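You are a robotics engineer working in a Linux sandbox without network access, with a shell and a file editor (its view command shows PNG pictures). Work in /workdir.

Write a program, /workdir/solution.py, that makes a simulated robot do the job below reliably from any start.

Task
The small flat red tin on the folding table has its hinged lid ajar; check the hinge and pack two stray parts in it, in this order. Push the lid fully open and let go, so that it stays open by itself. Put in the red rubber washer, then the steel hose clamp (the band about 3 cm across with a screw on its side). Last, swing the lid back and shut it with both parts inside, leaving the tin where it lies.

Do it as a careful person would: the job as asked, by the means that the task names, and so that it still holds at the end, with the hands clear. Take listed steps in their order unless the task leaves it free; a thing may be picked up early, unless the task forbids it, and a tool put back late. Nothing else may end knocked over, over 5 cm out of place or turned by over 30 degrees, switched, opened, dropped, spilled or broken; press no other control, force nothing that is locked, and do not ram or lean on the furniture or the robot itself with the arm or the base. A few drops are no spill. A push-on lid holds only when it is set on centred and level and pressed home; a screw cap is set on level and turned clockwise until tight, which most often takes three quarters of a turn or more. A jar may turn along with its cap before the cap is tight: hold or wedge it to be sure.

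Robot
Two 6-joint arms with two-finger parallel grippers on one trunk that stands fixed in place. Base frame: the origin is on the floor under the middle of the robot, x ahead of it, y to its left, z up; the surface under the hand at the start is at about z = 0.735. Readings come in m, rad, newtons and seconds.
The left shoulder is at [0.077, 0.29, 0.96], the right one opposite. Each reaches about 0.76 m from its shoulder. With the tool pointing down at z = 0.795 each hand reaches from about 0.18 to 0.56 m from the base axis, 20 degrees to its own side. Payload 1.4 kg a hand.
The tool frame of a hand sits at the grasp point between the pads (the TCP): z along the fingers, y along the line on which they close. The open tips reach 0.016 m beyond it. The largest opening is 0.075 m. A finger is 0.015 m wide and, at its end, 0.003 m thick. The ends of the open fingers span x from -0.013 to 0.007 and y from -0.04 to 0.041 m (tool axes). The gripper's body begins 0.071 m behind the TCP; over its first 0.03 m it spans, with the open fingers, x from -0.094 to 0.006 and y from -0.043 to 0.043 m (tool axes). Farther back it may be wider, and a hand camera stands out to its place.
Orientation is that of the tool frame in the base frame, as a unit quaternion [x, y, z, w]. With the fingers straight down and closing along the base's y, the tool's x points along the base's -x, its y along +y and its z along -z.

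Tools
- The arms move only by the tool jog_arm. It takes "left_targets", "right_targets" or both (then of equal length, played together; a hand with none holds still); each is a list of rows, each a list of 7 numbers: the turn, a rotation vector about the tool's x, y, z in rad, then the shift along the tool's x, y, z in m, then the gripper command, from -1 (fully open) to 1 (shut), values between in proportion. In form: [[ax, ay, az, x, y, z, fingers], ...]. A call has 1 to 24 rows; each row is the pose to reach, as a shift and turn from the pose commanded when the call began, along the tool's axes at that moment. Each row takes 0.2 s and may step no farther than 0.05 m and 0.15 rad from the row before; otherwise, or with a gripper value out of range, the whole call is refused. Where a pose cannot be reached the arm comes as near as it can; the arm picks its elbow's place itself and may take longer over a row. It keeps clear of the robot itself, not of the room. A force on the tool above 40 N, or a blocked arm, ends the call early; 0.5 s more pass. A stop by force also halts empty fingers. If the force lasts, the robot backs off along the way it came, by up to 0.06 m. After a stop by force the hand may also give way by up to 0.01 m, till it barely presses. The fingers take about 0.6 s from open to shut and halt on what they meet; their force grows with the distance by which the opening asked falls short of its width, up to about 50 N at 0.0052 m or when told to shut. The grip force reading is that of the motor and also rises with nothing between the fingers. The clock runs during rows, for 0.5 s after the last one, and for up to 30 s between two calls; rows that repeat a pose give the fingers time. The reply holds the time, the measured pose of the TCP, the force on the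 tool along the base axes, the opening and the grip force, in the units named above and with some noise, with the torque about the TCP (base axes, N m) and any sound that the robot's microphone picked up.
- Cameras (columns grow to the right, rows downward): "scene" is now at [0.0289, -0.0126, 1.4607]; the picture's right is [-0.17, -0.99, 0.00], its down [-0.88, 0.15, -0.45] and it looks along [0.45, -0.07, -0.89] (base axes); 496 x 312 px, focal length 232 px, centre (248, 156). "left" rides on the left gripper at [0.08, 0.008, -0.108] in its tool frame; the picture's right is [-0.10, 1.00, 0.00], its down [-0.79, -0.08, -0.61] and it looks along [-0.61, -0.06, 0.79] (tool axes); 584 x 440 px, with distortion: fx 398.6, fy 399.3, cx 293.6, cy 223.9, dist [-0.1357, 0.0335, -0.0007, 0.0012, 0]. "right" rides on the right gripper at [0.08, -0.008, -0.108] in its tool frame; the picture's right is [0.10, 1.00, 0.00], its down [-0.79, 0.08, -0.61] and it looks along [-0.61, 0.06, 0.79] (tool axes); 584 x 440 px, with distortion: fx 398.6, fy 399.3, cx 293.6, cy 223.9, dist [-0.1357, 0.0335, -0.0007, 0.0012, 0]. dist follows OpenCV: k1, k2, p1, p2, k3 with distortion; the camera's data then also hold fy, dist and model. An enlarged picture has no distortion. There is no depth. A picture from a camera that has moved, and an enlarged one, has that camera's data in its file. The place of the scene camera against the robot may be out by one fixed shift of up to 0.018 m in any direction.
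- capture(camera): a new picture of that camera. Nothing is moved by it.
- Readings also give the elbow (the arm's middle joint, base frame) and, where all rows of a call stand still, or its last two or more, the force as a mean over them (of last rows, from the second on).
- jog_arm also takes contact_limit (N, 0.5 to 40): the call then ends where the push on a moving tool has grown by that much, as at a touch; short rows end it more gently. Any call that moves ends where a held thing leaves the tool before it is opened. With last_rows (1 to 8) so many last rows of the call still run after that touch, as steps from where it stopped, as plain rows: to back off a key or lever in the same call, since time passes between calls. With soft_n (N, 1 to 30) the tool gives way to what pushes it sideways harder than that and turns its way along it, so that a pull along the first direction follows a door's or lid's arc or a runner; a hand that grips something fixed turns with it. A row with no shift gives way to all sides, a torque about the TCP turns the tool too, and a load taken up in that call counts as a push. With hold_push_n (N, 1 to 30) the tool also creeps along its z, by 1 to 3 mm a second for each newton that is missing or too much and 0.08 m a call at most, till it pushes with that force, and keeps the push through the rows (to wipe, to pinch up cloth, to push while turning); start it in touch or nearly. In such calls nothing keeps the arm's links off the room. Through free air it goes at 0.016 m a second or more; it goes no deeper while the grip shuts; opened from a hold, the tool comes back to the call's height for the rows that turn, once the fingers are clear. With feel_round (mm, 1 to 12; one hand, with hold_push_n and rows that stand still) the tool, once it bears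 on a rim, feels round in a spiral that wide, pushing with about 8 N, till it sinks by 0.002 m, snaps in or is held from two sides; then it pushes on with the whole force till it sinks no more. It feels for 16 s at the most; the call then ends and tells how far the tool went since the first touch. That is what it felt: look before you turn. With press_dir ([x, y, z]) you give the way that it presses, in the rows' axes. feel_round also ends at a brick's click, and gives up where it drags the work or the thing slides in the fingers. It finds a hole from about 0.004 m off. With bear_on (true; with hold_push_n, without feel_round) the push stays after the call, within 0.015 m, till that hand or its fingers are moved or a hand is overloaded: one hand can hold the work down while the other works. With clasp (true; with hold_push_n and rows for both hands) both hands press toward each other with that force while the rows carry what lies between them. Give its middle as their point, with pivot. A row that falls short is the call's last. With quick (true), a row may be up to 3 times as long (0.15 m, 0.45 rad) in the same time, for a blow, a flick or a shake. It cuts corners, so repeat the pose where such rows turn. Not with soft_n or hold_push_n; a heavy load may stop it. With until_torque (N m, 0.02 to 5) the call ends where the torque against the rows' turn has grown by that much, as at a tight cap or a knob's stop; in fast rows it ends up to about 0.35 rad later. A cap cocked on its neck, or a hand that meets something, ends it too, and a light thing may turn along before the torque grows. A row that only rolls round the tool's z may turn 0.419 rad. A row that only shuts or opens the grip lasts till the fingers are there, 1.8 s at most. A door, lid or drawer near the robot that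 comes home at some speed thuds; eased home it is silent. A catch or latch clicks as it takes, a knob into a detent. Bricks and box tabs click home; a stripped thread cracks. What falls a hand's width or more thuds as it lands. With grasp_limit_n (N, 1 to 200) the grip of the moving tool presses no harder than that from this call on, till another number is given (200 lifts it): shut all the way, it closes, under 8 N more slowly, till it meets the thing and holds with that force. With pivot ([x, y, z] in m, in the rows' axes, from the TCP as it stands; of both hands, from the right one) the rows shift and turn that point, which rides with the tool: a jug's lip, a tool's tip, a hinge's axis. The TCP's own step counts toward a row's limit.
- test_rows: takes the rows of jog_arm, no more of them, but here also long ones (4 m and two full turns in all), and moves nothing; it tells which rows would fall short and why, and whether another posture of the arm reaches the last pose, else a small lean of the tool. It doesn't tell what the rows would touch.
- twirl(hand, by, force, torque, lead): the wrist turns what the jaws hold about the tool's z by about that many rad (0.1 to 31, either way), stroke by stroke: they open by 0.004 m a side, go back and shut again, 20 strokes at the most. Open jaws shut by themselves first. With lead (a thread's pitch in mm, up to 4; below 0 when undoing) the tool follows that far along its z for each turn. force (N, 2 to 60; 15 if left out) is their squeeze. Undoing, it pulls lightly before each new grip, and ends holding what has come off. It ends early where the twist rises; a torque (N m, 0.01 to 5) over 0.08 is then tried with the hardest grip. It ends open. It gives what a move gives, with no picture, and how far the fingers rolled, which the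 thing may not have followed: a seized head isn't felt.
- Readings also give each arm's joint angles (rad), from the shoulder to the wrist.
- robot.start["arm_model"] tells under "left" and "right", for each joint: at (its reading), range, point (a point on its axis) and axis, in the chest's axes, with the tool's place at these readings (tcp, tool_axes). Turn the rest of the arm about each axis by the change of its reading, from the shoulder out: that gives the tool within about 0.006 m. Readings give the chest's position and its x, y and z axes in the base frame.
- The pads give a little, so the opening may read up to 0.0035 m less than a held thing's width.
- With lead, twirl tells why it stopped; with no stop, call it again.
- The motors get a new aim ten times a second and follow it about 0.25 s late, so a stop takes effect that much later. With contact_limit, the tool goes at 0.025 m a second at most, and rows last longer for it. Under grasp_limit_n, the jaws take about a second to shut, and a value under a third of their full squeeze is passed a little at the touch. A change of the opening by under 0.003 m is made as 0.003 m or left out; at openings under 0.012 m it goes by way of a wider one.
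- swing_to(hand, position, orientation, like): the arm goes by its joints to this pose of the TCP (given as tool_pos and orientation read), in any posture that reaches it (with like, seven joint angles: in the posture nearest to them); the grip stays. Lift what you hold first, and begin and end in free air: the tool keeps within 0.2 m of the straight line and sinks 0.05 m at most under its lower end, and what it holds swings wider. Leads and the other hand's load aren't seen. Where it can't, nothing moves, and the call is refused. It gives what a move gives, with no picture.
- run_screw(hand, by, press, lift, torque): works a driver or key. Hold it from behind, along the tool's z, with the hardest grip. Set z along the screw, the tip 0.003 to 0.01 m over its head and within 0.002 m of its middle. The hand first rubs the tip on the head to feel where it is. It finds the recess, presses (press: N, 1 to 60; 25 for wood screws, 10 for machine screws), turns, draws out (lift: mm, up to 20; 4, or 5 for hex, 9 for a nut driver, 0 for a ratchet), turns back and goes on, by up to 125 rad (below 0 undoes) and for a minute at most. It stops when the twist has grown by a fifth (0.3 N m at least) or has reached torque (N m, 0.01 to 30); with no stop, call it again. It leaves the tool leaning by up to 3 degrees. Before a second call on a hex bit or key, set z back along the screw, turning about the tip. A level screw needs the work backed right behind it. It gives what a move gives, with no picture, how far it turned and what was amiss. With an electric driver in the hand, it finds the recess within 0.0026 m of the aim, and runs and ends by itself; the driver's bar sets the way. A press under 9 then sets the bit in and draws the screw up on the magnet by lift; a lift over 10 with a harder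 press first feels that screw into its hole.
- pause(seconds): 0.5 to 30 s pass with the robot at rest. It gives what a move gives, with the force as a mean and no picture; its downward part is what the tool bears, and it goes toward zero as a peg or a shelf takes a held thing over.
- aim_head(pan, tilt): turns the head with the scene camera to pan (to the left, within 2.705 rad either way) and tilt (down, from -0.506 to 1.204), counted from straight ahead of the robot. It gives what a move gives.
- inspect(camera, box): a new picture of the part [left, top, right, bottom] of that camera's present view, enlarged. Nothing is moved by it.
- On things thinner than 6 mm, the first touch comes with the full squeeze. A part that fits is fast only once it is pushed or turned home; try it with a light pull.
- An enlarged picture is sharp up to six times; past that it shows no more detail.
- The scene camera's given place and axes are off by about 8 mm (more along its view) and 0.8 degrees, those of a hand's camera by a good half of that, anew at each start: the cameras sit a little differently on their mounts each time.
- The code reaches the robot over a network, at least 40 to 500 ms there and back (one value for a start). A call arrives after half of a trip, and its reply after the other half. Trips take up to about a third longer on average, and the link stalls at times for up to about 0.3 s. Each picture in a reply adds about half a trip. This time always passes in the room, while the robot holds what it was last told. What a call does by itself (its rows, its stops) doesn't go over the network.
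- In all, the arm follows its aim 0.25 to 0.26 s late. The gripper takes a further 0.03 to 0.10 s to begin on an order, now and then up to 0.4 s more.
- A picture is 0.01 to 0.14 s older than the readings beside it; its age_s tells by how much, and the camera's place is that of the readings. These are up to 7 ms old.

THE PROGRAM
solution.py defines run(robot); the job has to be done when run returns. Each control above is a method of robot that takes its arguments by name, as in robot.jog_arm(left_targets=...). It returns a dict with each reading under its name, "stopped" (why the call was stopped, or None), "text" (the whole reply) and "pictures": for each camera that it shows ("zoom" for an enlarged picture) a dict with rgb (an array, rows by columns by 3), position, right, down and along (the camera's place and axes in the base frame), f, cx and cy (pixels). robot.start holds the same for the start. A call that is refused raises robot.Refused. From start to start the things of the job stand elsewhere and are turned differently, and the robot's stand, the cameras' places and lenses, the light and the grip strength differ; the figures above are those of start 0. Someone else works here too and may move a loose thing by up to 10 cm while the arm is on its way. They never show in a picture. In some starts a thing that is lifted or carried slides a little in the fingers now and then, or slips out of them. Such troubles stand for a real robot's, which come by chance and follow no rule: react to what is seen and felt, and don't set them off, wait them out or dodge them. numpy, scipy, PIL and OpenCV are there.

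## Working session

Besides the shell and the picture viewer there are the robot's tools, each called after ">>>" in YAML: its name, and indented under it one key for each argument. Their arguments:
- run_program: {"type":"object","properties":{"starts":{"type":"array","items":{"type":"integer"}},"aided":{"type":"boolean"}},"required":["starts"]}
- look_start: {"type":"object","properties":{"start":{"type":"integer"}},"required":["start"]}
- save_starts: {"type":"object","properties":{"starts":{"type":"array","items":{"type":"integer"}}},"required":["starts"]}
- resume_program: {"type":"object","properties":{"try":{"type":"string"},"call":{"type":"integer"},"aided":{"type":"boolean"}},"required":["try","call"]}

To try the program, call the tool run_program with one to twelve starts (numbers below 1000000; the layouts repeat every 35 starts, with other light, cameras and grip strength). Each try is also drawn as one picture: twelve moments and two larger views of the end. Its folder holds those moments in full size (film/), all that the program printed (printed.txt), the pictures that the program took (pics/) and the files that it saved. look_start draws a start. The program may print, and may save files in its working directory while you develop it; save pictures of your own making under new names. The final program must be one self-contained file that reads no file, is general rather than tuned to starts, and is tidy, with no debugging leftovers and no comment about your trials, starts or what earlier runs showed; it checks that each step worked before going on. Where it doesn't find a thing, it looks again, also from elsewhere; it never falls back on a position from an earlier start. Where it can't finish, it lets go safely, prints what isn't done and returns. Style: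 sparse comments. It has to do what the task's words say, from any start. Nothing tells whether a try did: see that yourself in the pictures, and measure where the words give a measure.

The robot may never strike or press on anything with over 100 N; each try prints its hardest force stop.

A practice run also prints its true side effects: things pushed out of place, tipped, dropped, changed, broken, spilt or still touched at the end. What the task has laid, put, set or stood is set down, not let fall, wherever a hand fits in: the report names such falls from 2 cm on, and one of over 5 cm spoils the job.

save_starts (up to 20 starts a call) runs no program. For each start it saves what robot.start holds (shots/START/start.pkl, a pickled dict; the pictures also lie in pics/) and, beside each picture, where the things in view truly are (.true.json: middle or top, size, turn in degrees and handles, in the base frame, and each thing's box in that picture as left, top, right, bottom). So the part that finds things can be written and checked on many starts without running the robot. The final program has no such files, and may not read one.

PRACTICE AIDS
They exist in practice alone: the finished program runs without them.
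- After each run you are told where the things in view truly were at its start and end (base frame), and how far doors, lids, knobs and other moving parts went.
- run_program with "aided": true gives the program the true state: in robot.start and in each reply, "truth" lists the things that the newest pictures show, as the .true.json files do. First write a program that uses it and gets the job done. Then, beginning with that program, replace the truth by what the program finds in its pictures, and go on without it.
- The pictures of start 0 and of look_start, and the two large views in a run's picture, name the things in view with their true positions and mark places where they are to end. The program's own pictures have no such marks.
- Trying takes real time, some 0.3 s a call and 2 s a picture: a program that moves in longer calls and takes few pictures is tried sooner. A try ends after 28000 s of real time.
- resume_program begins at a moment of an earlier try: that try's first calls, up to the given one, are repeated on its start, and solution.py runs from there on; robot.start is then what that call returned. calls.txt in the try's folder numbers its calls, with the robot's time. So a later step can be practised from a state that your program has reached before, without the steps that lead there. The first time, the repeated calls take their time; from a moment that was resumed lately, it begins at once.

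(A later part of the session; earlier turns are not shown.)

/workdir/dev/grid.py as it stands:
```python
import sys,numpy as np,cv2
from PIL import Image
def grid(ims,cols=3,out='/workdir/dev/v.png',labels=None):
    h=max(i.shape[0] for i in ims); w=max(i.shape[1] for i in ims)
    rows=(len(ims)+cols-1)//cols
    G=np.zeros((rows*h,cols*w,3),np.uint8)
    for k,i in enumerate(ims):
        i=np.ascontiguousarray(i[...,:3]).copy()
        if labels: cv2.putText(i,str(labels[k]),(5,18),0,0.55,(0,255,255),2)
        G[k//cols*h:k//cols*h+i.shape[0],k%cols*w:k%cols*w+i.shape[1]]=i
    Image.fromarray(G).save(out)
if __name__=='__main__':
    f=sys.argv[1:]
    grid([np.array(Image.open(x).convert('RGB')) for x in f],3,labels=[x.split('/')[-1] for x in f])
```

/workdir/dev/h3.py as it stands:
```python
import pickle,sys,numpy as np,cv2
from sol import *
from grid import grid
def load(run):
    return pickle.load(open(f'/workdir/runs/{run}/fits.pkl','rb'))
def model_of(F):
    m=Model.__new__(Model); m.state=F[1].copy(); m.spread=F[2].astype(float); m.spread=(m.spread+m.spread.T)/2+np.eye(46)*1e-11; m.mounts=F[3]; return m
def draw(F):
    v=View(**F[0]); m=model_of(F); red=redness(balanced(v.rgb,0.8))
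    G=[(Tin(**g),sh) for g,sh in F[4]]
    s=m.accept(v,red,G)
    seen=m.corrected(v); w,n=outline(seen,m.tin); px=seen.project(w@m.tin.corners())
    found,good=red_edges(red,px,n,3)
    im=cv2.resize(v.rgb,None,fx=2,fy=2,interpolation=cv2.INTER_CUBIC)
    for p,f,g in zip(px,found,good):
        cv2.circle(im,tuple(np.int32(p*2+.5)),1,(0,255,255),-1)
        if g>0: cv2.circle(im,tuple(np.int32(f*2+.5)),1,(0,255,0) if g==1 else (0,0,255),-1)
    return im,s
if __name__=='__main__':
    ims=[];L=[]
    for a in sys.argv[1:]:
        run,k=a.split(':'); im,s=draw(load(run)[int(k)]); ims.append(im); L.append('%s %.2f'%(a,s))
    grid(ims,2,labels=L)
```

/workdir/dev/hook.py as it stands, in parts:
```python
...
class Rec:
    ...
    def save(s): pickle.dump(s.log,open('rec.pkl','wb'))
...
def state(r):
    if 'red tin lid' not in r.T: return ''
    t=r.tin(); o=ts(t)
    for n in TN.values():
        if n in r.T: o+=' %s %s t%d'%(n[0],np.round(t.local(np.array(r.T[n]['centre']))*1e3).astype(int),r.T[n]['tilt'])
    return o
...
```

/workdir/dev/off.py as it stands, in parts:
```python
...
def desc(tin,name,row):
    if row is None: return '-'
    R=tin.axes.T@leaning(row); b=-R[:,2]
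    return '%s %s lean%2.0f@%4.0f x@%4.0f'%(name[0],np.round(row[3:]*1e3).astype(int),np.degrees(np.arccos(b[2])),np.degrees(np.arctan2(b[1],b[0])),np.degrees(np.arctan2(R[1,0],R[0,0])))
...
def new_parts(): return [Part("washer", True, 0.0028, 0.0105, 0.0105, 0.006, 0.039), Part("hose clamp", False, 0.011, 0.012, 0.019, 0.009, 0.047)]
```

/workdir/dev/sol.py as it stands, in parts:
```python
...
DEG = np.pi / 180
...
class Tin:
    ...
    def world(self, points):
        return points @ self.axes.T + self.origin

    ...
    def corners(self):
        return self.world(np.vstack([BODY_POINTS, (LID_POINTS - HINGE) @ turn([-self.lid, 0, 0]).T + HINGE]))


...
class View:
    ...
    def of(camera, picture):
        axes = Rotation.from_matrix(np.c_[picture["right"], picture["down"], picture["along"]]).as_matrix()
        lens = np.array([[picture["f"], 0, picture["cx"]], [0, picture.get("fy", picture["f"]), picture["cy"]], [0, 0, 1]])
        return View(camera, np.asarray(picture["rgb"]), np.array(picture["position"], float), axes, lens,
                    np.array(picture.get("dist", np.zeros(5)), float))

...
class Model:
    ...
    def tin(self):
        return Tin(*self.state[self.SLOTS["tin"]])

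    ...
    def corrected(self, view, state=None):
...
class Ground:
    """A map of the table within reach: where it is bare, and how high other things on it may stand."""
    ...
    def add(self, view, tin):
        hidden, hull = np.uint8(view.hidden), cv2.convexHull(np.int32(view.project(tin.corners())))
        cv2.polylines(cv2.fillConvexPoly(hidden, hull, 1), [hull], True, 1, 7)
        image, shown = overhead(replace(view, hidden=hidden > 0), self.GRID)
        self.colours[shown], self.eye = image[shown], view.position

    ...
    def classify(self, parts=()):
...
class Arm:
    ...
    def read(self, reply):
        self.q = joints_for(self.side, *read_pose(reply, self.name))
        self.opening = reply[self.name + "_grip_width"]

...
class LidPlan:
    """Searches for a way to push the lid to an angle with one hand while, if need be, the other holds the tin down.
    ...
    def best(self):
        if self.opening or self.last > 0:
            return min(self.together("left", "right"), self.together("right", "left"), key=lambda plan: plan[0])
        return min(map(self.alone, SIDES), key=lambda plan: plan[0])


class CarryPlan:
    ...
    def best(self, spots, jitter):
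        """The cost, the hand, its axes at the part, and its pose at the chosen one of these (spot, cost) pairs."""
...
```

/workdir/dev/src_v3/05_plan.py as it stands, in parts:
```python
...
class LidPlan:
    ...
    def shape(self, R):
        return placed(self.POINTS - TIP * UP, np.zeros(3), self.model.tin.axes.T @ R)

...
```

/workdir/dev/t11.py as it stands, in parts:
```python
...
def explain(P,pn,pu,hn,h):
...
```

View /workdir/runs/025_start26/film.png

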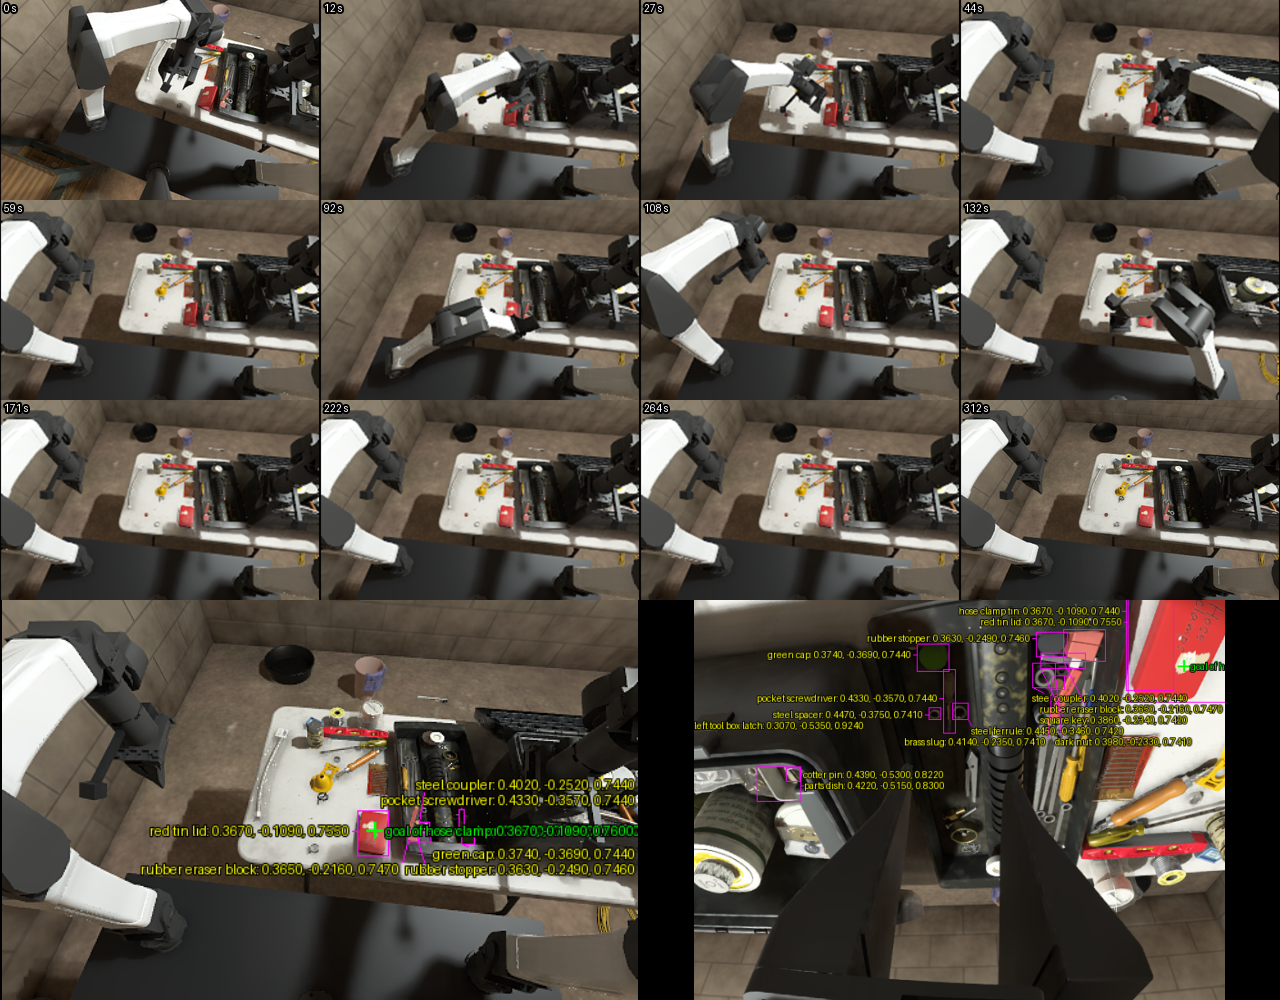

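```bash
cd /workdir; cat dev/data.py; ls runs/025_start26/pics | sed -n 38,70p; sed -n 28,50p runs/025_start26/calls.txt | cut -c1-160; sed -n 1,40p runs/025_start26/log.txt | cut -c1-200; cat dev/build.py
```

```text
from off import *
TN={'washer':'new washer','hose clamp':'hose clamp'}
def ttin(T):
    l=T['red tin lid']; t=T['hose clamp tin']
    return Tin(t['centre'][0],t['centre'][1],np.arctan2(-l['axis'][1],-l['axis'][0]),np.radians(l['now']))
def load(run):
    out=pickle.load(open(f'/workdir/runs/{run}/views.pkl','rb')); res=[]
    if not out: return res
    est,tru=Tin(*out[0][3][42:]),ttin(out[0][2]); last={}
    for k,v,T,st in out[:4]: last.update(T)
    for k,v,T,st in out:
        P={}
        for n,tn in TN.items():
            t=T.get(tn) or last.get(tn)
            if t is None: continue
            c=np.array(t['centre']); c[2]-=0.003 if n=='washer' else 0.0045
            P[n]=(est.world(tru.local(c)),np.radians(t['yaw']),t['tilt'])
        res.append((k,View(**v),P,Tin(*st[42:]),T))
    return res
def overhead(view,middle,half,cell=0.0005):
    g=np.arange(-half,half+1e-9,cell); pts=middle+np.stack([*np.meshgrid(g,g,indexing='ij'),np.zeros((len(g),)*2)],-1)
    return cv2.remap(view.rgb,view.project(pts).astype(np.float32),None,cv2.INTER_LINEAR)
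def ground_of(D):
    g=Ground(); ps=new_parts()
    for p in ps: p.place=D[3][2][p.name][0]*[1,1,0]+TABLE*UP; p.facing=D[3][2][p.name][1]
    for k,v,P,tin,T in D[:4]: g.add(v,tin)
    g.classify(ps); return g,ps
040_zoom.png
041_zoom.json
041_zoom.png
043_zoom.json
043_zoom.png
044_zoom.json
044_zoom.png
045_zoom.json
045_zoom.png
046_zoom.json
046_zoom.png
052_left.json
052_left.png
067_zoom.json
067_zoom.png
068_zoom.json
068_zoom.png
069_zoom.json
069_zoom.png
070_zoom.json
070_zoom.png
071_zoom.json
071_zoom.png
072_zoom.json
072_zoom.png
079_right.json
079_right.png
080_zoom.json
080_zoom.png
081_right.json
081_right.png
082_zoom.json
082_zoom.png
28 53.9 s capture
29 57.9 s jog_arm
30 58.0 s inspect
31 58.4 s inspect
32 58.7 s inspect
33 58.9 s inspect
34 59.2 s inspect
35 59.4 s inspect
36 59.6 s inspect
37 81.6 s jog_arm
38 87.1 s jog_arm
39 89.2 s jog_arm
40 89.3 s capture
41 91.4 s jog_arm
42 92.2 s jog_arm
43 93.3 s jog_arm
44 94.2 s jog_arm
45 95.1 s jog_arm
46 96.6 s jog_arm
47 99.9 s jog_arm
48 101.0 s jog_arm
49 103.0 s jog_arm
50 108.5 s jog_arm
   fit scene [0.96, 0.73, 0.79, 0.96, 0.96, 0.96] (0.3747 -0.1288 yaw -5.8 lid 43.5)
   fit scene [0.98, 0.98] (0.3806 -0.1332 yaw -6.0 lid 44.1)
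   fit left [0.96] (0.3765 -0.1367 yaw -5.7 lid 44.3)
   fit left [0.99] (0.3752 -0.1341 yaw -5.6 lid 44.6)
   fit left [0.91] (0.3731 -0.1347 yaw -5.7 lid 44.7)
   fit left [0.98] (0.3738 -0.1341 yaw -6.1 lid 44.8)
   fit left [0.98] (0.3727 -0.1348 yaw -5.8 lid 45.0)
   fit scene [0.98, 0.98] (0.3722 -0.1325 yaw -5.8 lid 44.4)
check t=32 call 18 (0.3722 -0.1325 yaw -5.8 lid 44.4) TRUE (0.3750 -0.1340 yaw -5.1 lid 45.0) n [-42 244   3] t0 h [-92 124   4] t0
   fit right [0.72] (0.3695 -0.1339 yaw -5.8 lid 44.2)
   fit right [0.68] (0.3758 -0.1302 yaw -5.7 lid 44.3)
   fit right [0.9] (0.3768 -0.1309 yaw -5.7 lid 44.3)
   fit right [0.63] (0.3784 -0.1316 yaw -5.2 lid 44.3)
   fit right [0.79] (0.3791 -0.1312 yaw -5.0 lid 44.3)
   fit scene [0.97, 0.97] (0.3804 -0.1302 yaw -5.0 lid 44.3)
check t=58 call 30 (0.3804 -0.1302 yaw -5.0 lid 44.3) TRUE (0.3750 -0.1340 yaw -5.1 lid 45.0) n [-42 244   3] t0 h [-92 124   4] t0
   fit scene [0.98, 0.98] (0.3805 -0.1302 yaw -5.0 lid 44.3)
check t=58 call 31 (0.3805 -0.1302 yaw -5.0 lid 44.3) TRUE (0.3750 -0.1340 yaw -5.1 lid 45.0) n [-42 244   3] t0 h [-92 124   4] t0
  found washer  [(0.69, 0.84, (-43, 243))] rival [(0.17, 0.32, (127, 48)), (0.17, 0.32, (128, 48))]
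  found hose clamp  [(0.74, 0.74, (-91, 121))] rival [(0.6, 0.6, (-46, 243)), (0.54, 0.54, (227, 165))]
lidplan 44->130 c19.1 P r [21 65] lean31@ -57 x@-175 H l [-18   0] lean38@ 159 x@  68
  grip left (0,) 0.0 43.5
   fit left [0.94] (0.3801 -0.1307 yaw -5.1 lid 44.7)
  !! call 41 heard: thud
  >> tin moved [ 19.  -10.    2.9] call 41 ['go_in', 'glide', 'follow', 'follow', 'jog']
  >> tin moved [ 2.  -1.   1.1] call 42 ['settle', 'glide', 'follow', 'follow', 'jog']
  settle left 41 [[0.4, -2.8, 6.8], [2.0, -4.3, 6.4], [1.8, -4.2, 5.7], [1.9, -4.4, 5.0], [1.8, -4.3, 4.6]]
  >> tin moved [2.  0.  0.6] call 47 ['g', 'press', 'follow', 'follow', 'jog']
  press left 4.5 [ 2.3 -4.4 10.9] (0.3990 -0.1450 yaw -0.6 lid -0.0) n [-47 258   3] t0 h [-105  142    4] t0
FAILED 47 Failed('the hand did not come to rest on the tin') [('step', 1334), ('swing_lid', 1239), ('hold_tin', 1212)] (0.3990 -0.1450 yaw -0.6 lid -0.0) n [-47 258   3] t0 h [-105  142    4] t0
  >> tin moved [-32.  36.  -4.] call 49 ['back_off', 'glide', 'follow', 'follow', 'jog']
   fit scene [1.0, 1.0] (0.3739 -0.1132 yaw -4.3 lid 0.8)
check t=110 call 52 (0.3739 -0.1132 yaw -4.3 lid 0.8) TRUE (0.3670 -0.1090 yaw -4.6 lid -0.0) n [-30 220   3] t0 h [-80 101   4] t0
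  found washer  [(0.8, 0.83, (-33, 226))] rival [(0.16, 0.31, (135, 29)), (0.16, 0.31, (135, 28))]
  found hose clamp  [(0.85, 0.73, (-82, 104))] rival [(0.61, 0.61, (-37, 227)), (0.5, 0.5, (236, 144))]
carry hose clamp c1.2 right z [-0.03  0.17 -0.98] y [-0.98 -0.17  0.  ] [-0.98 -0.17  0.  ] to [-75. 150.   0.]
  grip right (0.047,) 0.0471 0.0
  close look hose clamp [(np.float64(0.68), [-1.0, 4.5]), (np.float64(0.65), [-2.0, 5.0])]
   fit right [0.0, 0.0] (0.3739 -0.1132 yaw -4.3 lid 0.8)
   fit scene [1.0, 1.0] (0.3736 -0.1097 yaw -4.3 lid 0.2)
import glob,sys
src='\n\n'.join(open(f).read() for f in sorted(glob.glob('/workdir/dev/src/*.py')))
open('/workdir/dev/sol.py','w').write(src)
if len(sys.argv)>1:
    extra=''.join('\n\n'+open('/workdir/dev/'+a).read() for a in sys.argv[1:] if a!='final')
    open('/workdir/solution.py','w').write(src+extra)
```

```bash
cd /workdir; cat runs/025_start26/pics/041_zoom.json | head -c 600; echo; cat > dev/real.py <<'EOF'
from off import *
from h3 import load, model_of
from PIL import Image
def view_of(run,n):
    j=json.load(open(f'/workdir/runs/{run}/pics/{n}.json')); j['rgb']=np.array(Image.open(f'/workdir/runs/{run}/pics/{n}.png').convert('RGB'))
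    return j
def real(run):
    """model and ground at the first find_parts"""
    import os
    F=load(run); log=open(f'/workdir/runs/{run}/log.txt').read().split('\n')
    k=0
    for l in log:
        if l.startswith('   fit'): k+=1
        if l.startswith('  found'): break
    m=model_of(F[k]) if k<len(F) else model_of(F[-1])
    zs=sorted(f[:-4] for f in os.listdir(f'/workdir/runs/{run}/pics') if f.endswith('zoom.png'))
    last=F[k-1][0]['rgb']; i=[n for n,z in enumerate(zs) if np.array_equal(view_of(run,z)['rgb'],last)][0]
    g=Ground()
    for z in zs[i+1:i+6]:
        j=view_of(run,z); v=View.of('scene',j); v.hidden=np.zeros(v.rgb.shape[:2],bool); g.add(m.corrected(v),m.tin)
    ps=new_parts()
    import re
    for p in ps:
        l=[l for l in log if l.startswith('  found '+p.name)][0]; x,y=map(int,re.search(r'\((-?\d+), (-?\d+)\)',l).groups()); p.place=m.tin.world(np.array([x,y,0])*1e-3)
    g.classify(ps)
    return m,g,ps
def gpic(m,g):
    im=np.nan_to_num(g.colours).astype(np.uint8).copy()
    for (h,f),c in zip(g.levels,[(0,255,0),(255,0,255)]): im[np.abs(f)<0.0021]=c
    im=cv2.resize(im[120:330,110:330],None,fx=4,fy=4,interpolation=cv2.INTER_NEAREST)
    P=(m.tin.corners()[:20]-g.GRID[120,110])[:,1::-1]/g.CELL*4+2
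    cv2.polylines(im,[np.int32(P)],True,(0,255,255),1)
    return im[::-1,::-1]
if __name__=='__main__':
    from t11 import explain
    for run in sys.argv[1:]:
        m,g,ps=real(run); Image.fromarray(gpic(m,g)).save('/workdir/dev/v.png')
        print(np.round(m.state[:6]/DEG,1),np.round(m.state[18:24]/DEG,1),m.tin)
        for seed in range(2):
            P=LidPlan(m,g,[],130*DEG,np.random.default_rng(seed)); t=time.time(); c,pn,pu,hn,h=P.best()
            print(run,'c%.1f'%c,desc(m.tin,pn,pu),'H',desc(m.tin,hn,h),explain(P,pn,pu,hn,h),'%.0fs'%(time.time()-t),flush=True)
EOF
cd dev; export OMP_NUM_THREADS=1; python build.py; python real.py 025_start26
```

```text
{"position": [0.0343, 0.008, 1.4647], "right": [0.0992, -0.9951, 0.0], "down": [-0.8628, -0.086, -0.4983], "along": [0.4958, 0.0494, -0.867], "f": 1033.5, "cx": 71.0, "cy": -18.6, "age_s": 0.028}
[-0.1  0.1  0.2  1.9  1.4 -3.2] [-0.1  0.2  0.5 -3.5 -1.2 -0.6] Tin(x=np.float64(0.38054447574730854), y=np.float64(-0.13018291930380174), yaw=np.float64(6.195086668134056), lid=np.float64(0.7739153295004643))
025_start26 c19.1 r [21 65] lean31@ -57 x@-175 H l [-18   0] lean38@ 159 x@  68 dness(0.146/0.2)=0.1 ushes(0.004/0.015)=0.5 push 1.0 holds(0.000/0.012)=17.2 dness(0.045/0.05)=0.1 hold 17.4 gap 31 (1, 16, 17) 13s
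025_start26 c7.7 r [11 43] lean35@ -58 x@-174 H l [-62 -10] lean41@ 133 x@  70 ushes(0.002/0.015)=0.7 push 1.0 holds(-0.514/0)=0.5 holds(0.004/0.012)=2.0 dness(0.035/0.05)=1.3 hold 5.1 gap 36 (3, 16, 17) 13s
```

View /workdir/dev/v.png

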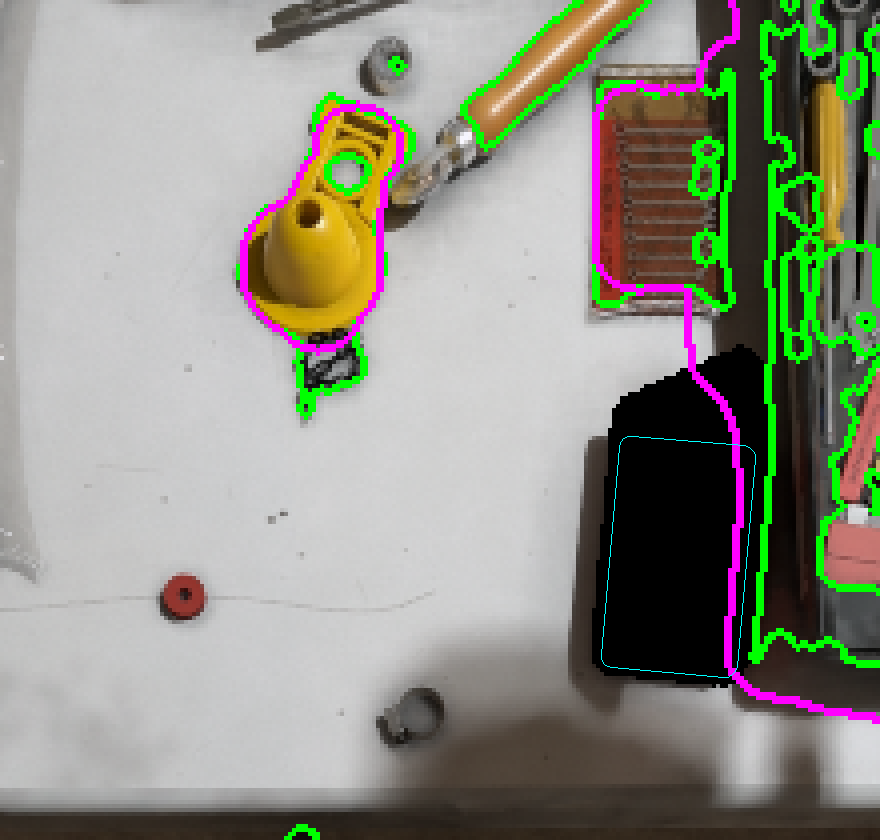

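```bash
cd /workdir/dev; diff src_v3/05_plan.py src/05_plan.py; diff src_v3/01_geometry.py src/01_geometry.py; grep -h lidplan ../runs/02[2-5]_*/log.txt | grep -e '->130' | cut -c1-120
```

```text
10c10
<     """The cost of a run of postures for coming near a joint's end or the robot's own deck, and for a strong lean."""
---
>     """The cost of a run of postures for coming near a joint's end or the robot's own deck, for stretching and for leaning."""
14c14
<             + shortfall(-R[..., 2, 2].max(0), 0.53, 0.77))
---
>             + shortfall(q[..., 2].min(0), 0.5, 1.0) + shortfall(-R[..., 2, 2].max(0), 0.53, 0.77))
39,41c39,40
<     EDGES = np.vstack([np.linspace([a, s * 0.0028, 0], end, count) for a, b in [(0.0065, 0.0065), (-0.0042, -0.0306)]
<                        for s in (-1, 1) for end, count in [([b, s * 0.0085, -0.03], 32), ([0.0011, s * 0.0028, 0], 6),
<                                                            ([a, 0, 0], 3)]])
---
>     PUSHING = np.vstack([POINTS[RADII == 0] - TIP * UP, finger_edges(0.07, 0.0015)])
>     RESTING = np.vstack([finger_edges(0.03, 0.001), list(product(np.linspace(-0.0042, 0.0065, 11), [-0.0028, 0, 0.0028], [0]))])
49,51d47
<     def shape(self, R):
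<         return placed(self.POINTS - TIP * UP, np.zeros(3), self.model.tin.axes.T @ R)
< 
62,63c58,59
<         tip, slant = lid_contact(self.shape(R)[..., self.RADII == 0, :], angle, self.opening,
<                                  np.interp(angle / DEG, *radii), push[..., 3:4])
---
>         shape = placed(self.PUSHING, np.zeros(3), tin.axes.T @ R)
>         tip, slant = lid_contact(shape, angle, self.opening, np.interp(angle / DEG, *radii), push[..., 3:4])
69c65
<         edges = placed(self.EDGES, spot, tin.axes.T @ R)
---
>         edges = placed(self.RESTING, spot, tin.axes.T @ R)
76c72,73
<         slant = np.max([np.abs(height(*step) - z) / 0.003 for step in [(0.003, 0), (-0.003, 0), (0, 0.003), (0, -0.003)]], 0)
---
>         steps = np.array([(0.003, 0), (-0.003, 0), (0, 0.003), (0, -0.003), (0, -0.005 if self.opening else 0.005)])
>         slant = np.max([np.abs(height(*step) - z) / norm(step) for step in steps], 0)
130,133c127,130
<             moving = arm_balls(*links(SIDES[pusher], moving)).reshape(-1, 3)
<             gaps = [((cdist(balls, moving) - BALL_RADII[:, None]).min(0).reshape(len(pushes), -1, len(BALL_RADII))
<                      - BALL_RADII).min((1, 2)) for balls in arm_balls(*links(SIDES[holder], still))]
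<             cost = (hold_cost[:, None] + push_cost + 2 * shortfall(np.array(gaps), 0.016, 0.045)
---
>             # The robot keeps its arms apart by their readings, which are off from where they truly are.
>             as_read = arm_gaps(arm_balls(*links(SIDES[holder], still)), arm_balls(*links(SIDES[pusher], moving)))
>             gaps = np.minimum(as_read, arm_gaps(self.model.balls(holder, still), self.model.balls(pusher, moving)))
>             cost = (hold_cost[:, None] + push_cost + 2 * shortfall(gaps, 0.014, 0.042)
64c64
< BALL_RADII = np.r_[HAND_BALLS[:, 3], 0.052, 0.052, [0.042] * 4]
---
> BALL_RADII = np.r_[HAND_BALLS[:, 3], 0.052, 0.052, 0.042, 0.042, 0.05, 0.052, 0.058]
104c104,105
<     chain = [wrist - 0.04 * unrolled] + [knuckle + (elbow - knuckle) * t for t in np.linspace(0, 1, 5)]
---
>     corner = elbow + FOREARM * np.sin(CRANK) * along(q[..., 1] + q[..., 2] - np.pi / 2)
>     chain = [wrist - 0.04 * unrolled, *np.linspace(knuckle, corner, 5), elbow]
111a113,118
> def arm_gaps(some, others):
>     """The least gap between each set of one arm's balls and each run of such sets of the other arm."""
>     flat, shape = others.reshape(-1, 3), others.shape[:-1]
>     return np.array([((cdist(balls, flat) - BALL_RADII[:, None]).min(0).reshape(shape) - BALL_RADII).min((-2, -1)) for balls in some])
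> 
> 
119a127,136
> def finger_heel(depth):
>     return np.interp(depth, [0, 0.052, 0.066], [-0.0042, -0.05, -0.092])
> 
> 
> def finger_edges(length, step):
>     """Points along the four long edges of the shut fingers, counted from their tips."""
>     return np.array([[x, s * finger_thickness(depth), -depth] for depth in np.arange(0, length, step)
>                      for x in (0.0065, finger_heel(depth)) for s in (-1, 1)])
> 
> 
123,125c140,141
<     for depth in np.r_[np.arange(0, 0.03, 0.003), np.arange(0.03, 0.08, 0.008)]:
<         heel = np.interp(depth, [0, 0.052, 0.066], [-0.0042, -0.05, -0.092])
<         for x in np.linspace(0.0065, heel, 3 + int(depth / 0.012)):
---
>     for depth in np.r_[0:0.03:0.003, 0.03:0.08:0.008]:
>         for x in np.linspace(0.0065, finger_heel(depth), 3 + int(depth / 0.012)):
lidplan 44->130 c2.3 P r [-3  1] lean20@ -49 x@ 141 H l [-45 -38] lean34@ 175 x@  80
lidplan 45->130 c2.0 P r [ -5 377] lean28@  21 x@  48 H l [-51 -32] lean38@-156 x@ -66
lidplan 45->130 c3.0 P r [-8 22] lean30@ -57 x@-176 H l [-58 -20] lean41@ 154 x@  62
lidplan 44->130 c2.3 P r [-7  9] lean20@ -47 x@ 138 H l [-48 -38] lean34@ 173 x@  83
lidplan 45->130 c2.8 P r [-12   0] lean31@ -58 x@-175 H l [-58 -22] lean40@ 158 x@  65
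lidplan 44->130 c2.1 P l [ 2 45] lean43@ 175 x@  75 H r [ 48 -33] lean28@ -51 x@-141
lidplan 45->130 c3.0 P r [ -3 119] lean34@ -63 x@-164 H l [-58 -28] lean36@ 151 x@  57
lidplan 44->130 c2.3 P r [-12   0] lean30@ -66 x@-175 H l [-54 -32] lean45@ 157 x@  60
lidplan 44->130 c2.3 P r [-4 24] lean19@ -66 x@ 151 H l [-48 -36] lean40@-175 x@  97
lidplan 44->130 c2.0 P l [ 16 162] lean38@ 172 x@ 101 H r [ 58 -21] lean34@ -28 x@-116
lidplan 45->130 c1.9 P r [ -1 148] lean43@   9 x@  91 H l [-46 -32] lean37@-135 x@ -44
lidplan 45->130 c2.8 P r [-6 52] lean30@ -64 x@-173 H l [-58 -30] lean42@ 150 x@  56
lidplan 44->130 c2.4 P r [-1  0] lean19@ -69 x@ 150 H l [-48 -33] lean44@-176 x@  95
lidplan 44->130 c1.8 P r [-5 12] lean45@ -43 x@  14 H l [-48 -31] lean44@-163 x@ -73
lidplan 44->130 c3.4 P r [3 0] lean40@ -89 x@ 179 H l [-54 -19] lean50@ 165 x@  62
lidplan 44->130 c1.8 P l [-13  58] lean37@ 168 x@  86 H r [ 18 -35] lean15@ -37 x@ 102
lidplan 44->130 c1.9 P l [-21  37] lean35@ 167 x@  83 H r [ 14 -34] lean14@ -41 x@ 105
lidplan 43->130 c2.0 P l [-16  26] lean35@ 163 x@  81 H r [ 13 -32] lean46@ -65 x@-149
lidplan 41->130 c1.7 P l [  9 298] lean28@-174 x@  78 H r [ 42 -33] lean40@ -49 x@-138
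lidplan 41->130 c1.7 P l [  7 342] lean27@-179 x@  79 H r [ 44 -33] lean41@ -48 x@-136
lidplan 44->130 c6.4 P r [32 60] lean40@ -62 x@-156 H l [-62 -29] lean17@-178 x@  61
lidplan 45->130 c1.8 P r [-14 249] lean28@  -2 x@  98 H l [-52 -32] lean34@-147 x@ -57
lidplan 45->130 c2.7 P r [ -3 108] lean27@ -62 x@-176 H l [-56 -30] lean42@ 152 x@  55
lidplan 44->130 c2.0 P r [  3 258] lean35@  -4 x@  35 H l [-48 -31] lean40@-153 x@ -62
lidplan 44->130 c2.3 P r [-11   4] lean20@ -81 x@ 131 H l [-53 -36] lean42@ 167 x@  78
lidplan 44->130 c2.2 P l [3 0] lean40@-107 x@  35 H r [ 47 -34] lean35@  -4 x@  92
lidplan 45->130 c5.2 P r [17  1] lean35@ -55 x@-173 H l [-58 -20] lean26@-166 x@  65
lidplan 45->130 c2.3 P l [ 8 10] lean35@ -99 x@  57 H r [ 52 -33] lean39@   7 x@ 105
lidplan 44->130 c19.1 P r [21 65] lean31@ -57 x@-175 H l [-18   0] lean38@ 159 x@  68
lidplan 0->130 c188.1 P r [ 44 149] lean39@ -66 x@-156 H l [-4 -4] lean32@ 169 x@  52
lidplan 0->130 c188.0 P r [ 43 224] lean32@ -83 x@-173 H l [-10   0] lean36@ 154 x@  43
lidplan 0->130 c183.7 P r [ 41 129] lean36@ -92 x@-178 H l [-30   0] lean50@ 105 x@  21
lidplan 0->130 c177.1 P r [-41 190] lean34@-102 x@-178 H l [21 -1] lean55@  70 x@ 157
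lidplan 0->130 c186.4 P r [ 45 206] lean32@ -86 x@-169 H l [-14 -13] lean34@ 152 x@  38
lidplan 0->130 c184.3 P r [45 41] lean43@ -87 x@-171 H l [-19   0] lean41@ 118 x@  23
lidplan 0->130 c185.3 P r [ 42 354] lean21@ -94 x@-179 H l [-36 -14] lean36@ 154 x@  73
lidplan 0->130 c182.3 P r [-24 171] lean36@-118 x@ 174 H l [28  0] lean52@  70 x@ 153
lidplan 0->130 c189.0 P r [ 10 128] lean36@ -94 x@ 180 H l [-28   0] lean52@ 105 x@  17
lidplan 44->130 c2.4 P r [ 0 68] lean21@ -69 x@ 156 H l [-49 -34] lean42@-180 x@  90
lidplan 45->130 c2.2 P r [ 14 187] lean38@-144 x@ 164 H l [ 58 -31] lean43@  32 x@ 121
lidplan 44->130 c2.6 P l [-24   0] lean29@ 162 x@  74 H r [ 25 -32] lean45@ -67 x@-146
lidplan 45->130 c5.3 P r [10  0] lean38@ -62 x@-170 H l [-59 -29] lean45@ 143 x@  89
```

```bash
cd /workdir; grep -n -e found -e 'close look' -e FAILED runs/025_start73/log.txt | sed 's/np.float64//g' | cut -c1-170 | head -30; cd dev; cat h5.py; python h5.py 025_start73
```

```text
19:  found washer  [(0.69, 0.84, (-29, 227))] rival [(0.21, 0.36, (126, 48)), (0.09, 0.24, (88, -17))]
20:  found hose clamp  [(0.78, 0.78, (-23, 76))] rival [(0.55, 0.55, (-33, 226)), (0.52, 0.52, (226, 164))]
23:  close look hose clamp [((0.72), [1.0, 0.5]), ((0.37), [-7.0, 7.5])]
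32:  found washer  [(0.81, 0.84, (-29, 227))] rival [(0.23, 0.38, (126, 47)), (0.17, 0.32, (127, 46))]
33:  found hose clamp  [(0.82, 0.7, (-33, 152))] rival [(0.55, 0.55, (-32, 226)), (0.51, 0.51, (227, 164))]
44:FAILED 85 Failed('the other hand lost its hold on the tin') [('step', 1334), ('swing_lid', 1240), ('push_lid', 1226)] (0.3770 -0.0800 yaw -2.3 lid 130.0) n [-19 224   
47:  found washer  [(0.86, 0.89, (-15, 224))] rival [(0.18, 0.33, (129, 36)), (0.17, 0.32, (128, 36))]
48:  found hose clamp  [(0.82, 0.7, (-23, 150))] rival [(0.56, 0.56, (-19, 224)), (0.5, 0.5, (235, 147))]
51:  close look washer [(np.float32(0.92), [3.0, 3.0])]
64:  found washer packed [(0.83, 0.86, (-22, -1))] rival [(0.21, 0.36, (129, 36)), (0.16, 0.31, (127, 35))]
65:  found hose clamp  [(0.83, 0.71, (-25, 149))] rival [(0.5, 0.5, (233, 146)), (0.49, 0.49, (234, 146))]
68:  close look hose clamp [((0.33), [-26.5, 29.0]), ((0.26), [-29.0, -1.5])]
69:FAILED 137 Failed('the hose clamp is not where it was') [('step', 1338), ('pack', 1294), ('carry', 1261), ('look_closely', 1199)] (0.3770 -0.0800 yaw -1.7 lid 130.0) n
72:  found washer packed [(0.81, 0.84, (-22, -1))] rival [(0.16, 0.31, (-40, -17)), (0.14, 0.29, (-37, -17))]
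73:  found hose clamp  [(0.58, 0.58, (441, 170))] rival [(0.5, 0.5, (233, 146)), (0.49, 0.49, (233, 145))]
75:FAILED 150 Failed('no hand can reach the hose clamp') [('step', 1338), ('pack', 1294), ('carry', 1256)] (0.3770 -0.0800 yaw -1.7 lid 130.0) n [-25   1   7] t0 h [15 64
78:  found washer packed [(0.82, 0.85, (-22, -1))] rival [(0.19, 0.34, (127, 35)), (0.15, 0.3, (-34, -18))]
79:  found hose clamp  [(0.68, 0.56, (441, 170))] rival [(0.51, 0.51, (233, 146)), (0.5, 0.5, (232, 146))]
81:FAILED 161 Failed('no hand can reach the hose clamp') [('step', 1338), ('pack', 1294), ('carry', 1256)] (0.3770 -0.0800 yaw -1.7 lid 130.0) n [-25   1   7] t0 h [15 64
84:  found washer packed [(0.82, 0.85, (-22, -1))] rival [(0.18, 0.33, (127, 35)), (0.15, 0.3, (-37, -17))]
85:  found hose clamp  [(0.7, 0.58, (440, 170))] rival [(0.5, 0.5, (232, 146)), (0.49, 0.49, (232, 146))]
87:FAILED 172 Failed('no hand can reach the hose clamp') [('step', 1338), ('pack', 1294), ('carry', 1256)] (0.3770 -0.0800 yaw -1.7 lid 130.0) n [-25   1   7] t0 h [15 64
90:  found washer packed [(0.8, 0.83, (-23, 0))] rival [(0.14, 0.29, (-37, 22)), (0.13, 0.28, (-41, 42))]
91:  found hose clamp  [(0.7, 0.58, (440, 170))] rival [(0.48, 0.48, (232, 146)), (0.46, 0.46, (-25, 1))]
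93:FAILED 183 Failed('no hand can reach the hose clamp') [('step', 1338), ('pack', 1294), ('carry', 1256)] (0.3770 -0.0800 yaw -1.7 lid 130.0) n [-25   1   7] t0 h [15 64
96:  found washer packed [(0.8, 0.83, (-23, 0))] rival [(0.15, 0.3, (92, 77)), (0.14, 0.29, (93, 77))]
97:  found hose clamp  [(0.7, 0.58, (440, 170))] rival [(0.49, 0.49, (232, 146)), (0.48, 0.48, (232, 146))]
99:FAILED 194 Failed('no hand can reach the hose clamp') [('step', 1338), ('pack', 1294), ('carry', 1256)] (0.3770 -0.0800 yaw -1.7 lid 130.0) n [-25   1   7] t0 h [15 64
102:  found washer packed [(0.79, 0.82, (-23, 0))] rival [(0.18, 0.33, (126, 35)), (0.15, 0.3, (93, 77))]
103:  found hose clamp  [(0.69, 0.57, (440, 170))] rival [(0.5, 0.5, (232, 146)), (0.49, 0.49, (232, 146))]
import pickle,sys,glob,numpy as np
np.set_printoptions(precision=0,suppress=True,linewidth=220)
from sol import *
from h3 import load,model_of
def gaps(a,b):
    d=norm(a[:,:,None]-b)-BALL_RADII[:,None]-BALL_RADII
    return d.min((1,2)),[tuple(map(int,np.unravel_index(x.argmin(),x.shape))) for x in d]
for r in sys.argv[1:]:
    M=pickle.load(open(f'/workdir/runs/{r}/moves.pkl','rb')); last={}; mod=model_of(load(r)[-1])
    for m in M:
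        n=m['name']; o='left' if n=='right' else 'right'
        if o in last and len(m['path'])>1:
            g,w=gaps(arm_balls(*links(SIDES[n],m['path'])),arm_balls(*links(SIDES[o],last[o])))
            G,W=gaps(mod.balls(n,m['path']),mod.balls(o,last[o]))
            if min(g.min(),G.min())<float(__import__('os').environ.get('G',0.03)): 
                print(r[4:],m['call'],n[0],m['who'][-2:][0],len(g),'read %.0f at %d'%(g.min()*1e3,g.argmin()+1),w[g.argmin()],'true %.0f at %d'%(G.min()*1e3,G.argmin()+1),W[G.argmin()], (g[11:16]*1e3,G[11:16]*1e3) if m['call'] in (48,70) else '')
        last[n]=m['q']
```

View /workdir/runs/025_start73/film.png

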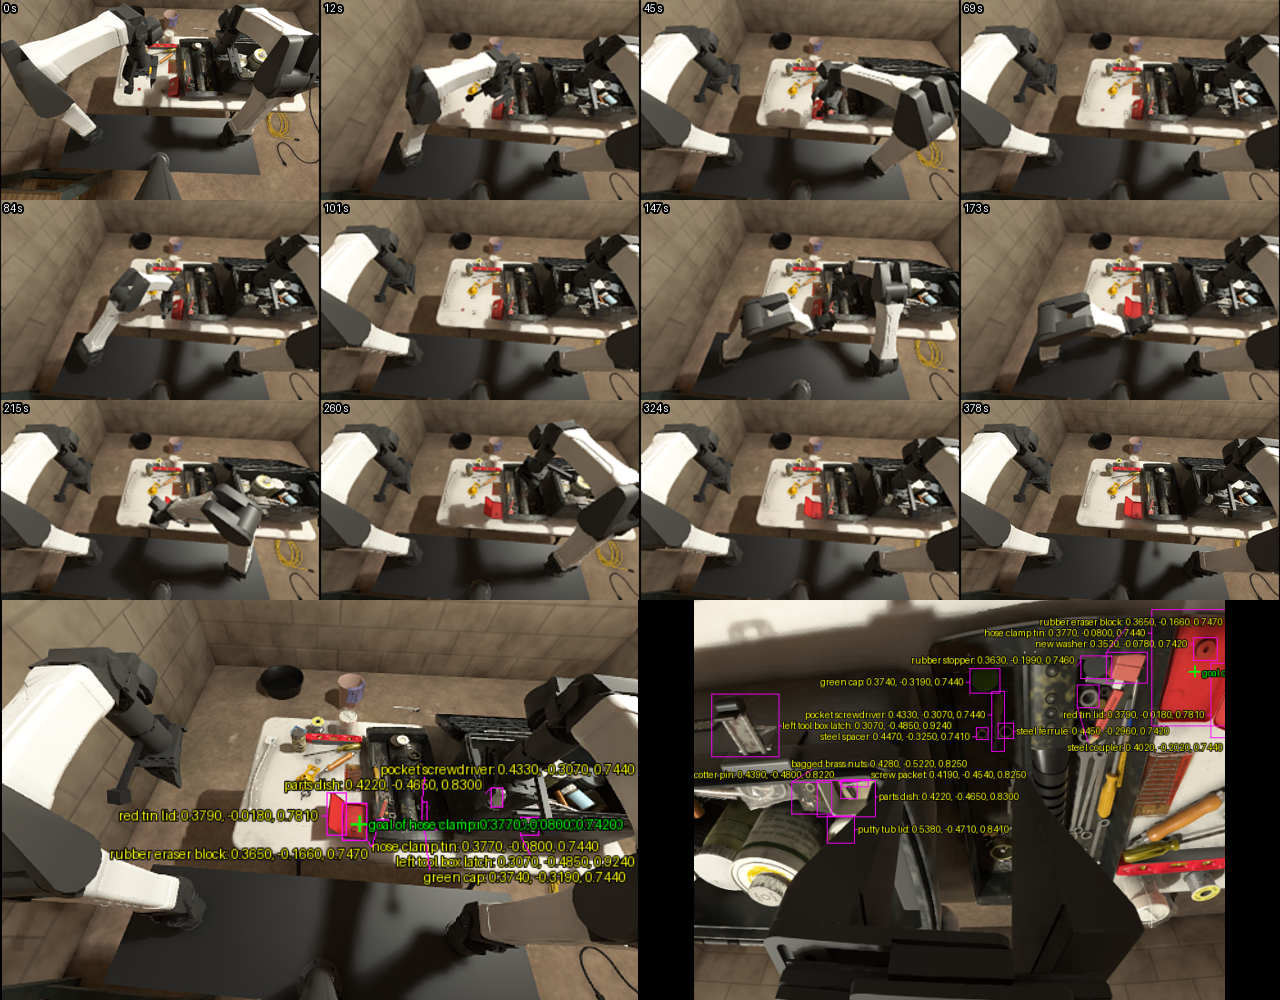

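```bash
cd /workdir; for r in runs/02[2-5]_*; do echo -n "${r:9} "; grep 'found hose' $r/log.txt | head -3 | sed -e 's/  found hose clamp//' -e 's/rival \[(\([0-9.]*\), [0-9.]*, \(([^)]*)\)).*/R \1 \2/' -e 's/\[([0-9.]*, \([0-9.]*\), ([^)]*))\]/\1/' | tr '\n' '|'; grep 'close look hose' $r/log.txt | sed -e 's/np.float64//g' -e 's/  close look hose clamp \[((\([0-9.]*\)).*/ cl \1/' | tr -d '\n'; echo; done; grep -h FAILED runs/02[2-4]_*/log.txt | cut -c1-100
```

```text
start48   0.61 R 0.57 (-10, 200)|  0.61 R 0.56 (-11, 199)|  0.6 R 0.49 (261, 30)| cl 0.64
start10   0.65 R 0.55 (-37, -110)|  0.64 R 0.54 (-39, -110)|  0.64 R 0.49 (-281, 100)| cl 0.5 cl 0.73
start12   0.65 R 0.53 (-2, 86)|  0.65 R 0.53 (-2, 151)|  0.65 R 0.56 (3, 149)| cl 0.68
start13   0.63 R 0.56 (-11, 199)|  0.68 R 0.54 (-12, 199)|  0.7 R 0.51 (260, 30)| cl 0.66
start2   0.74 R 0.54 (227, 164)|  0.73 R 0.56 (-63, 152)|  0.76 R 0.6 (-60, 152)| cl 0.76
start27   0.69 R 0.56 (-44, 175)|  0.68 R 0.59 (-63, 166)|  0.73 R 0.44 (147, 197)|  close look hose clamp [] cl 0.71
start6   0.65 R 0.56 (-93, 119)|  0.63 R 0.55 (-93, 118)|  0.65 R 0.49 (-24, -7)| cl 0.7
start8   0.75 R 0.54 (-112, 291)|  0.75 R 0.54 (-109, 292)|  0.77 R 0.5 (168, 96)| cl 0.74
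start9   0.58 R 0.56 (-108, 113)|  0.62 R 0.61 (-108, 112)|  0.64 R 0.45 (166, 151)| cl 0.74
start11   0.76 R 0.56 (-134, 53)|  0.74 R 0.56 (-133, 52)|  0.76 R 0.52 (145, 276)| cl 0.71
start14   0.67 R 0.55 (54, -130)|  0.63 R 0.55 (52, -130)|  0.62 R 0.5 (22, 1)| cl 0.75
start15   0.61 R 0.57 (-35, 143)|  0.57 R 0.62 (-34, 143)|  0.59 R 0.59 (18, 128)| cl 0.66
start16   0.71 R 0.58 (-60, 135)|  0.68 R 0.52 (-60, 133)|  0.72 R 0.43 (-32, -4)| cl 0.77 cl 0.79 cl 0.72
start18   0.73 R 0.56 (-188, 63)|  0.67 R 0.56 (-188, 64)|  0.68 R 0.6 (-243, 22)| cl 0.72
start35   0.73 R 0.54 (-6, 131)|  0.78 R 0.54 (-6, 132)|  0.78 R 0.58 (-5, 130)| cl 0.68 cl 0.7
start36   0.61 R 0.61 (-3, 170)|  0.64 R 0.59 (-3, 170)|  0.6 R 0.61 (-2, 169)| cl 0.34 cl 0.65
start38   0.73 R 0.58 (-33, 226)|  0.71 R 0.59 (-33, 226)|  0.72 R 0.59 (-28, 225)| cl 0.71 cl 0.71
start39   0.76 R 0.61 (-49, -173)|  0.7 R 0.58 (-50, -173)|  0.71 R 0.52 (-240, 114)| cl 0.78
start40   0.6 R 0.57 (-32, 116)|  0.59 R 0.59 (-29, 113)|  0.59 R 0.52 (226, 164)| cl 0.62
start42   0.58 R 0.55 (-148, 37)|  0.59 R 0.55 (-149, 38)|  0.61 R 0.47 (-228, 233)| cl 0.72
start52   0.68 R 0.54 (93, 214)|  0.62 R 0.52 (93, 213)|  0.58 R 0.44 (-23, 2)| cl 0.61
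start19   0.69 R 0.61 (-55, -147)|  0.71 R 0.6 (-56, -147)|  0.68 R 0.44 (24, 2)| cl 0.73
start24   0.63 R 0.57 (-111, 241)|  0.6 R 0.54 (-106, 241)|  0.62 R 0.47 (226, 160)| cl 0.76
start25   0.66 R 0.59 (47, -116)|  0.77 R 0.58 (47, -118)|  0.8 R 0.5 (23, 5)| cl 0.83
start26   0.74 R 0.6 (-46, 243)|  0.73 R 0.61 (-37, 227)|  0.76 R 0.6 (-33, 221)| cl 0.68
start29   0.72 R 0.59 (42, 175)|  0.7 R 0.59 (40, 174)|  0.72 R 0.5 (257, 56)| cl 0.72
start30   0.74 R 0.5 (162, 174)|  0.73 R 0.51 (161, 174)|  0.75 R 0.46 (24, 2)| cl 0.65
start36   0.65 R 0.61 (-2, 169)|  0.58 R 0.61 (-3, 169)|  0.58 R 0.46 (-26, 3)| cl 0.73
start73   0.78 R 0.55 (-33, 226)|  0.7 R 0.55 (-32, 226)|  0.7 R 0.56 (-19, 224)| cl 0.72 cl 0.33
FAILED 100 Failed('the hose clamp is not where it was') [('step', 1304), ('pack', 1260), ('carry', 1
FAILED 104 Failed('the hose clamp is not where it was') [('step', 1304), ('pack', 1260), ('carry', 1
FAILED 78 Failed('the washer is not where it was') [('step', 1305), ('pack', 1261), ('carry', 1228),
FAILED 109 Failed('the right hand did not get to its place') [('step', 1305), ('pack', 1261), ('carr
FAILED 130 Failed('the right hand did not get to its place') [('step', 1305), ('pack', 1261), ('carr
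FAILED 70 Failed('the washer is not where it was') [('step', 1305), ('pack', 1261), ('carry', 1228),
FAILED 48 Failed('the left arm did not get through (it fell short)') [('step', 1301), ('swing_lid', 
FAILED 70 Failed('the left arm did not get through (it fell short)') [('step', 1301), ('swing_lid', 
FAILED 127 Failed('the left arm did not get through (it fell short)') [('step', 1301), ('swing_lid',
FAILED 203 Failed('the hose clamp is not where it was') [('step', 1305), ('pack', 1261), ('carry', 1
FAILED 157 Refused('row 1 steps farther than a row can; nothing moved') [('step', 1295), ('swing_lid
```

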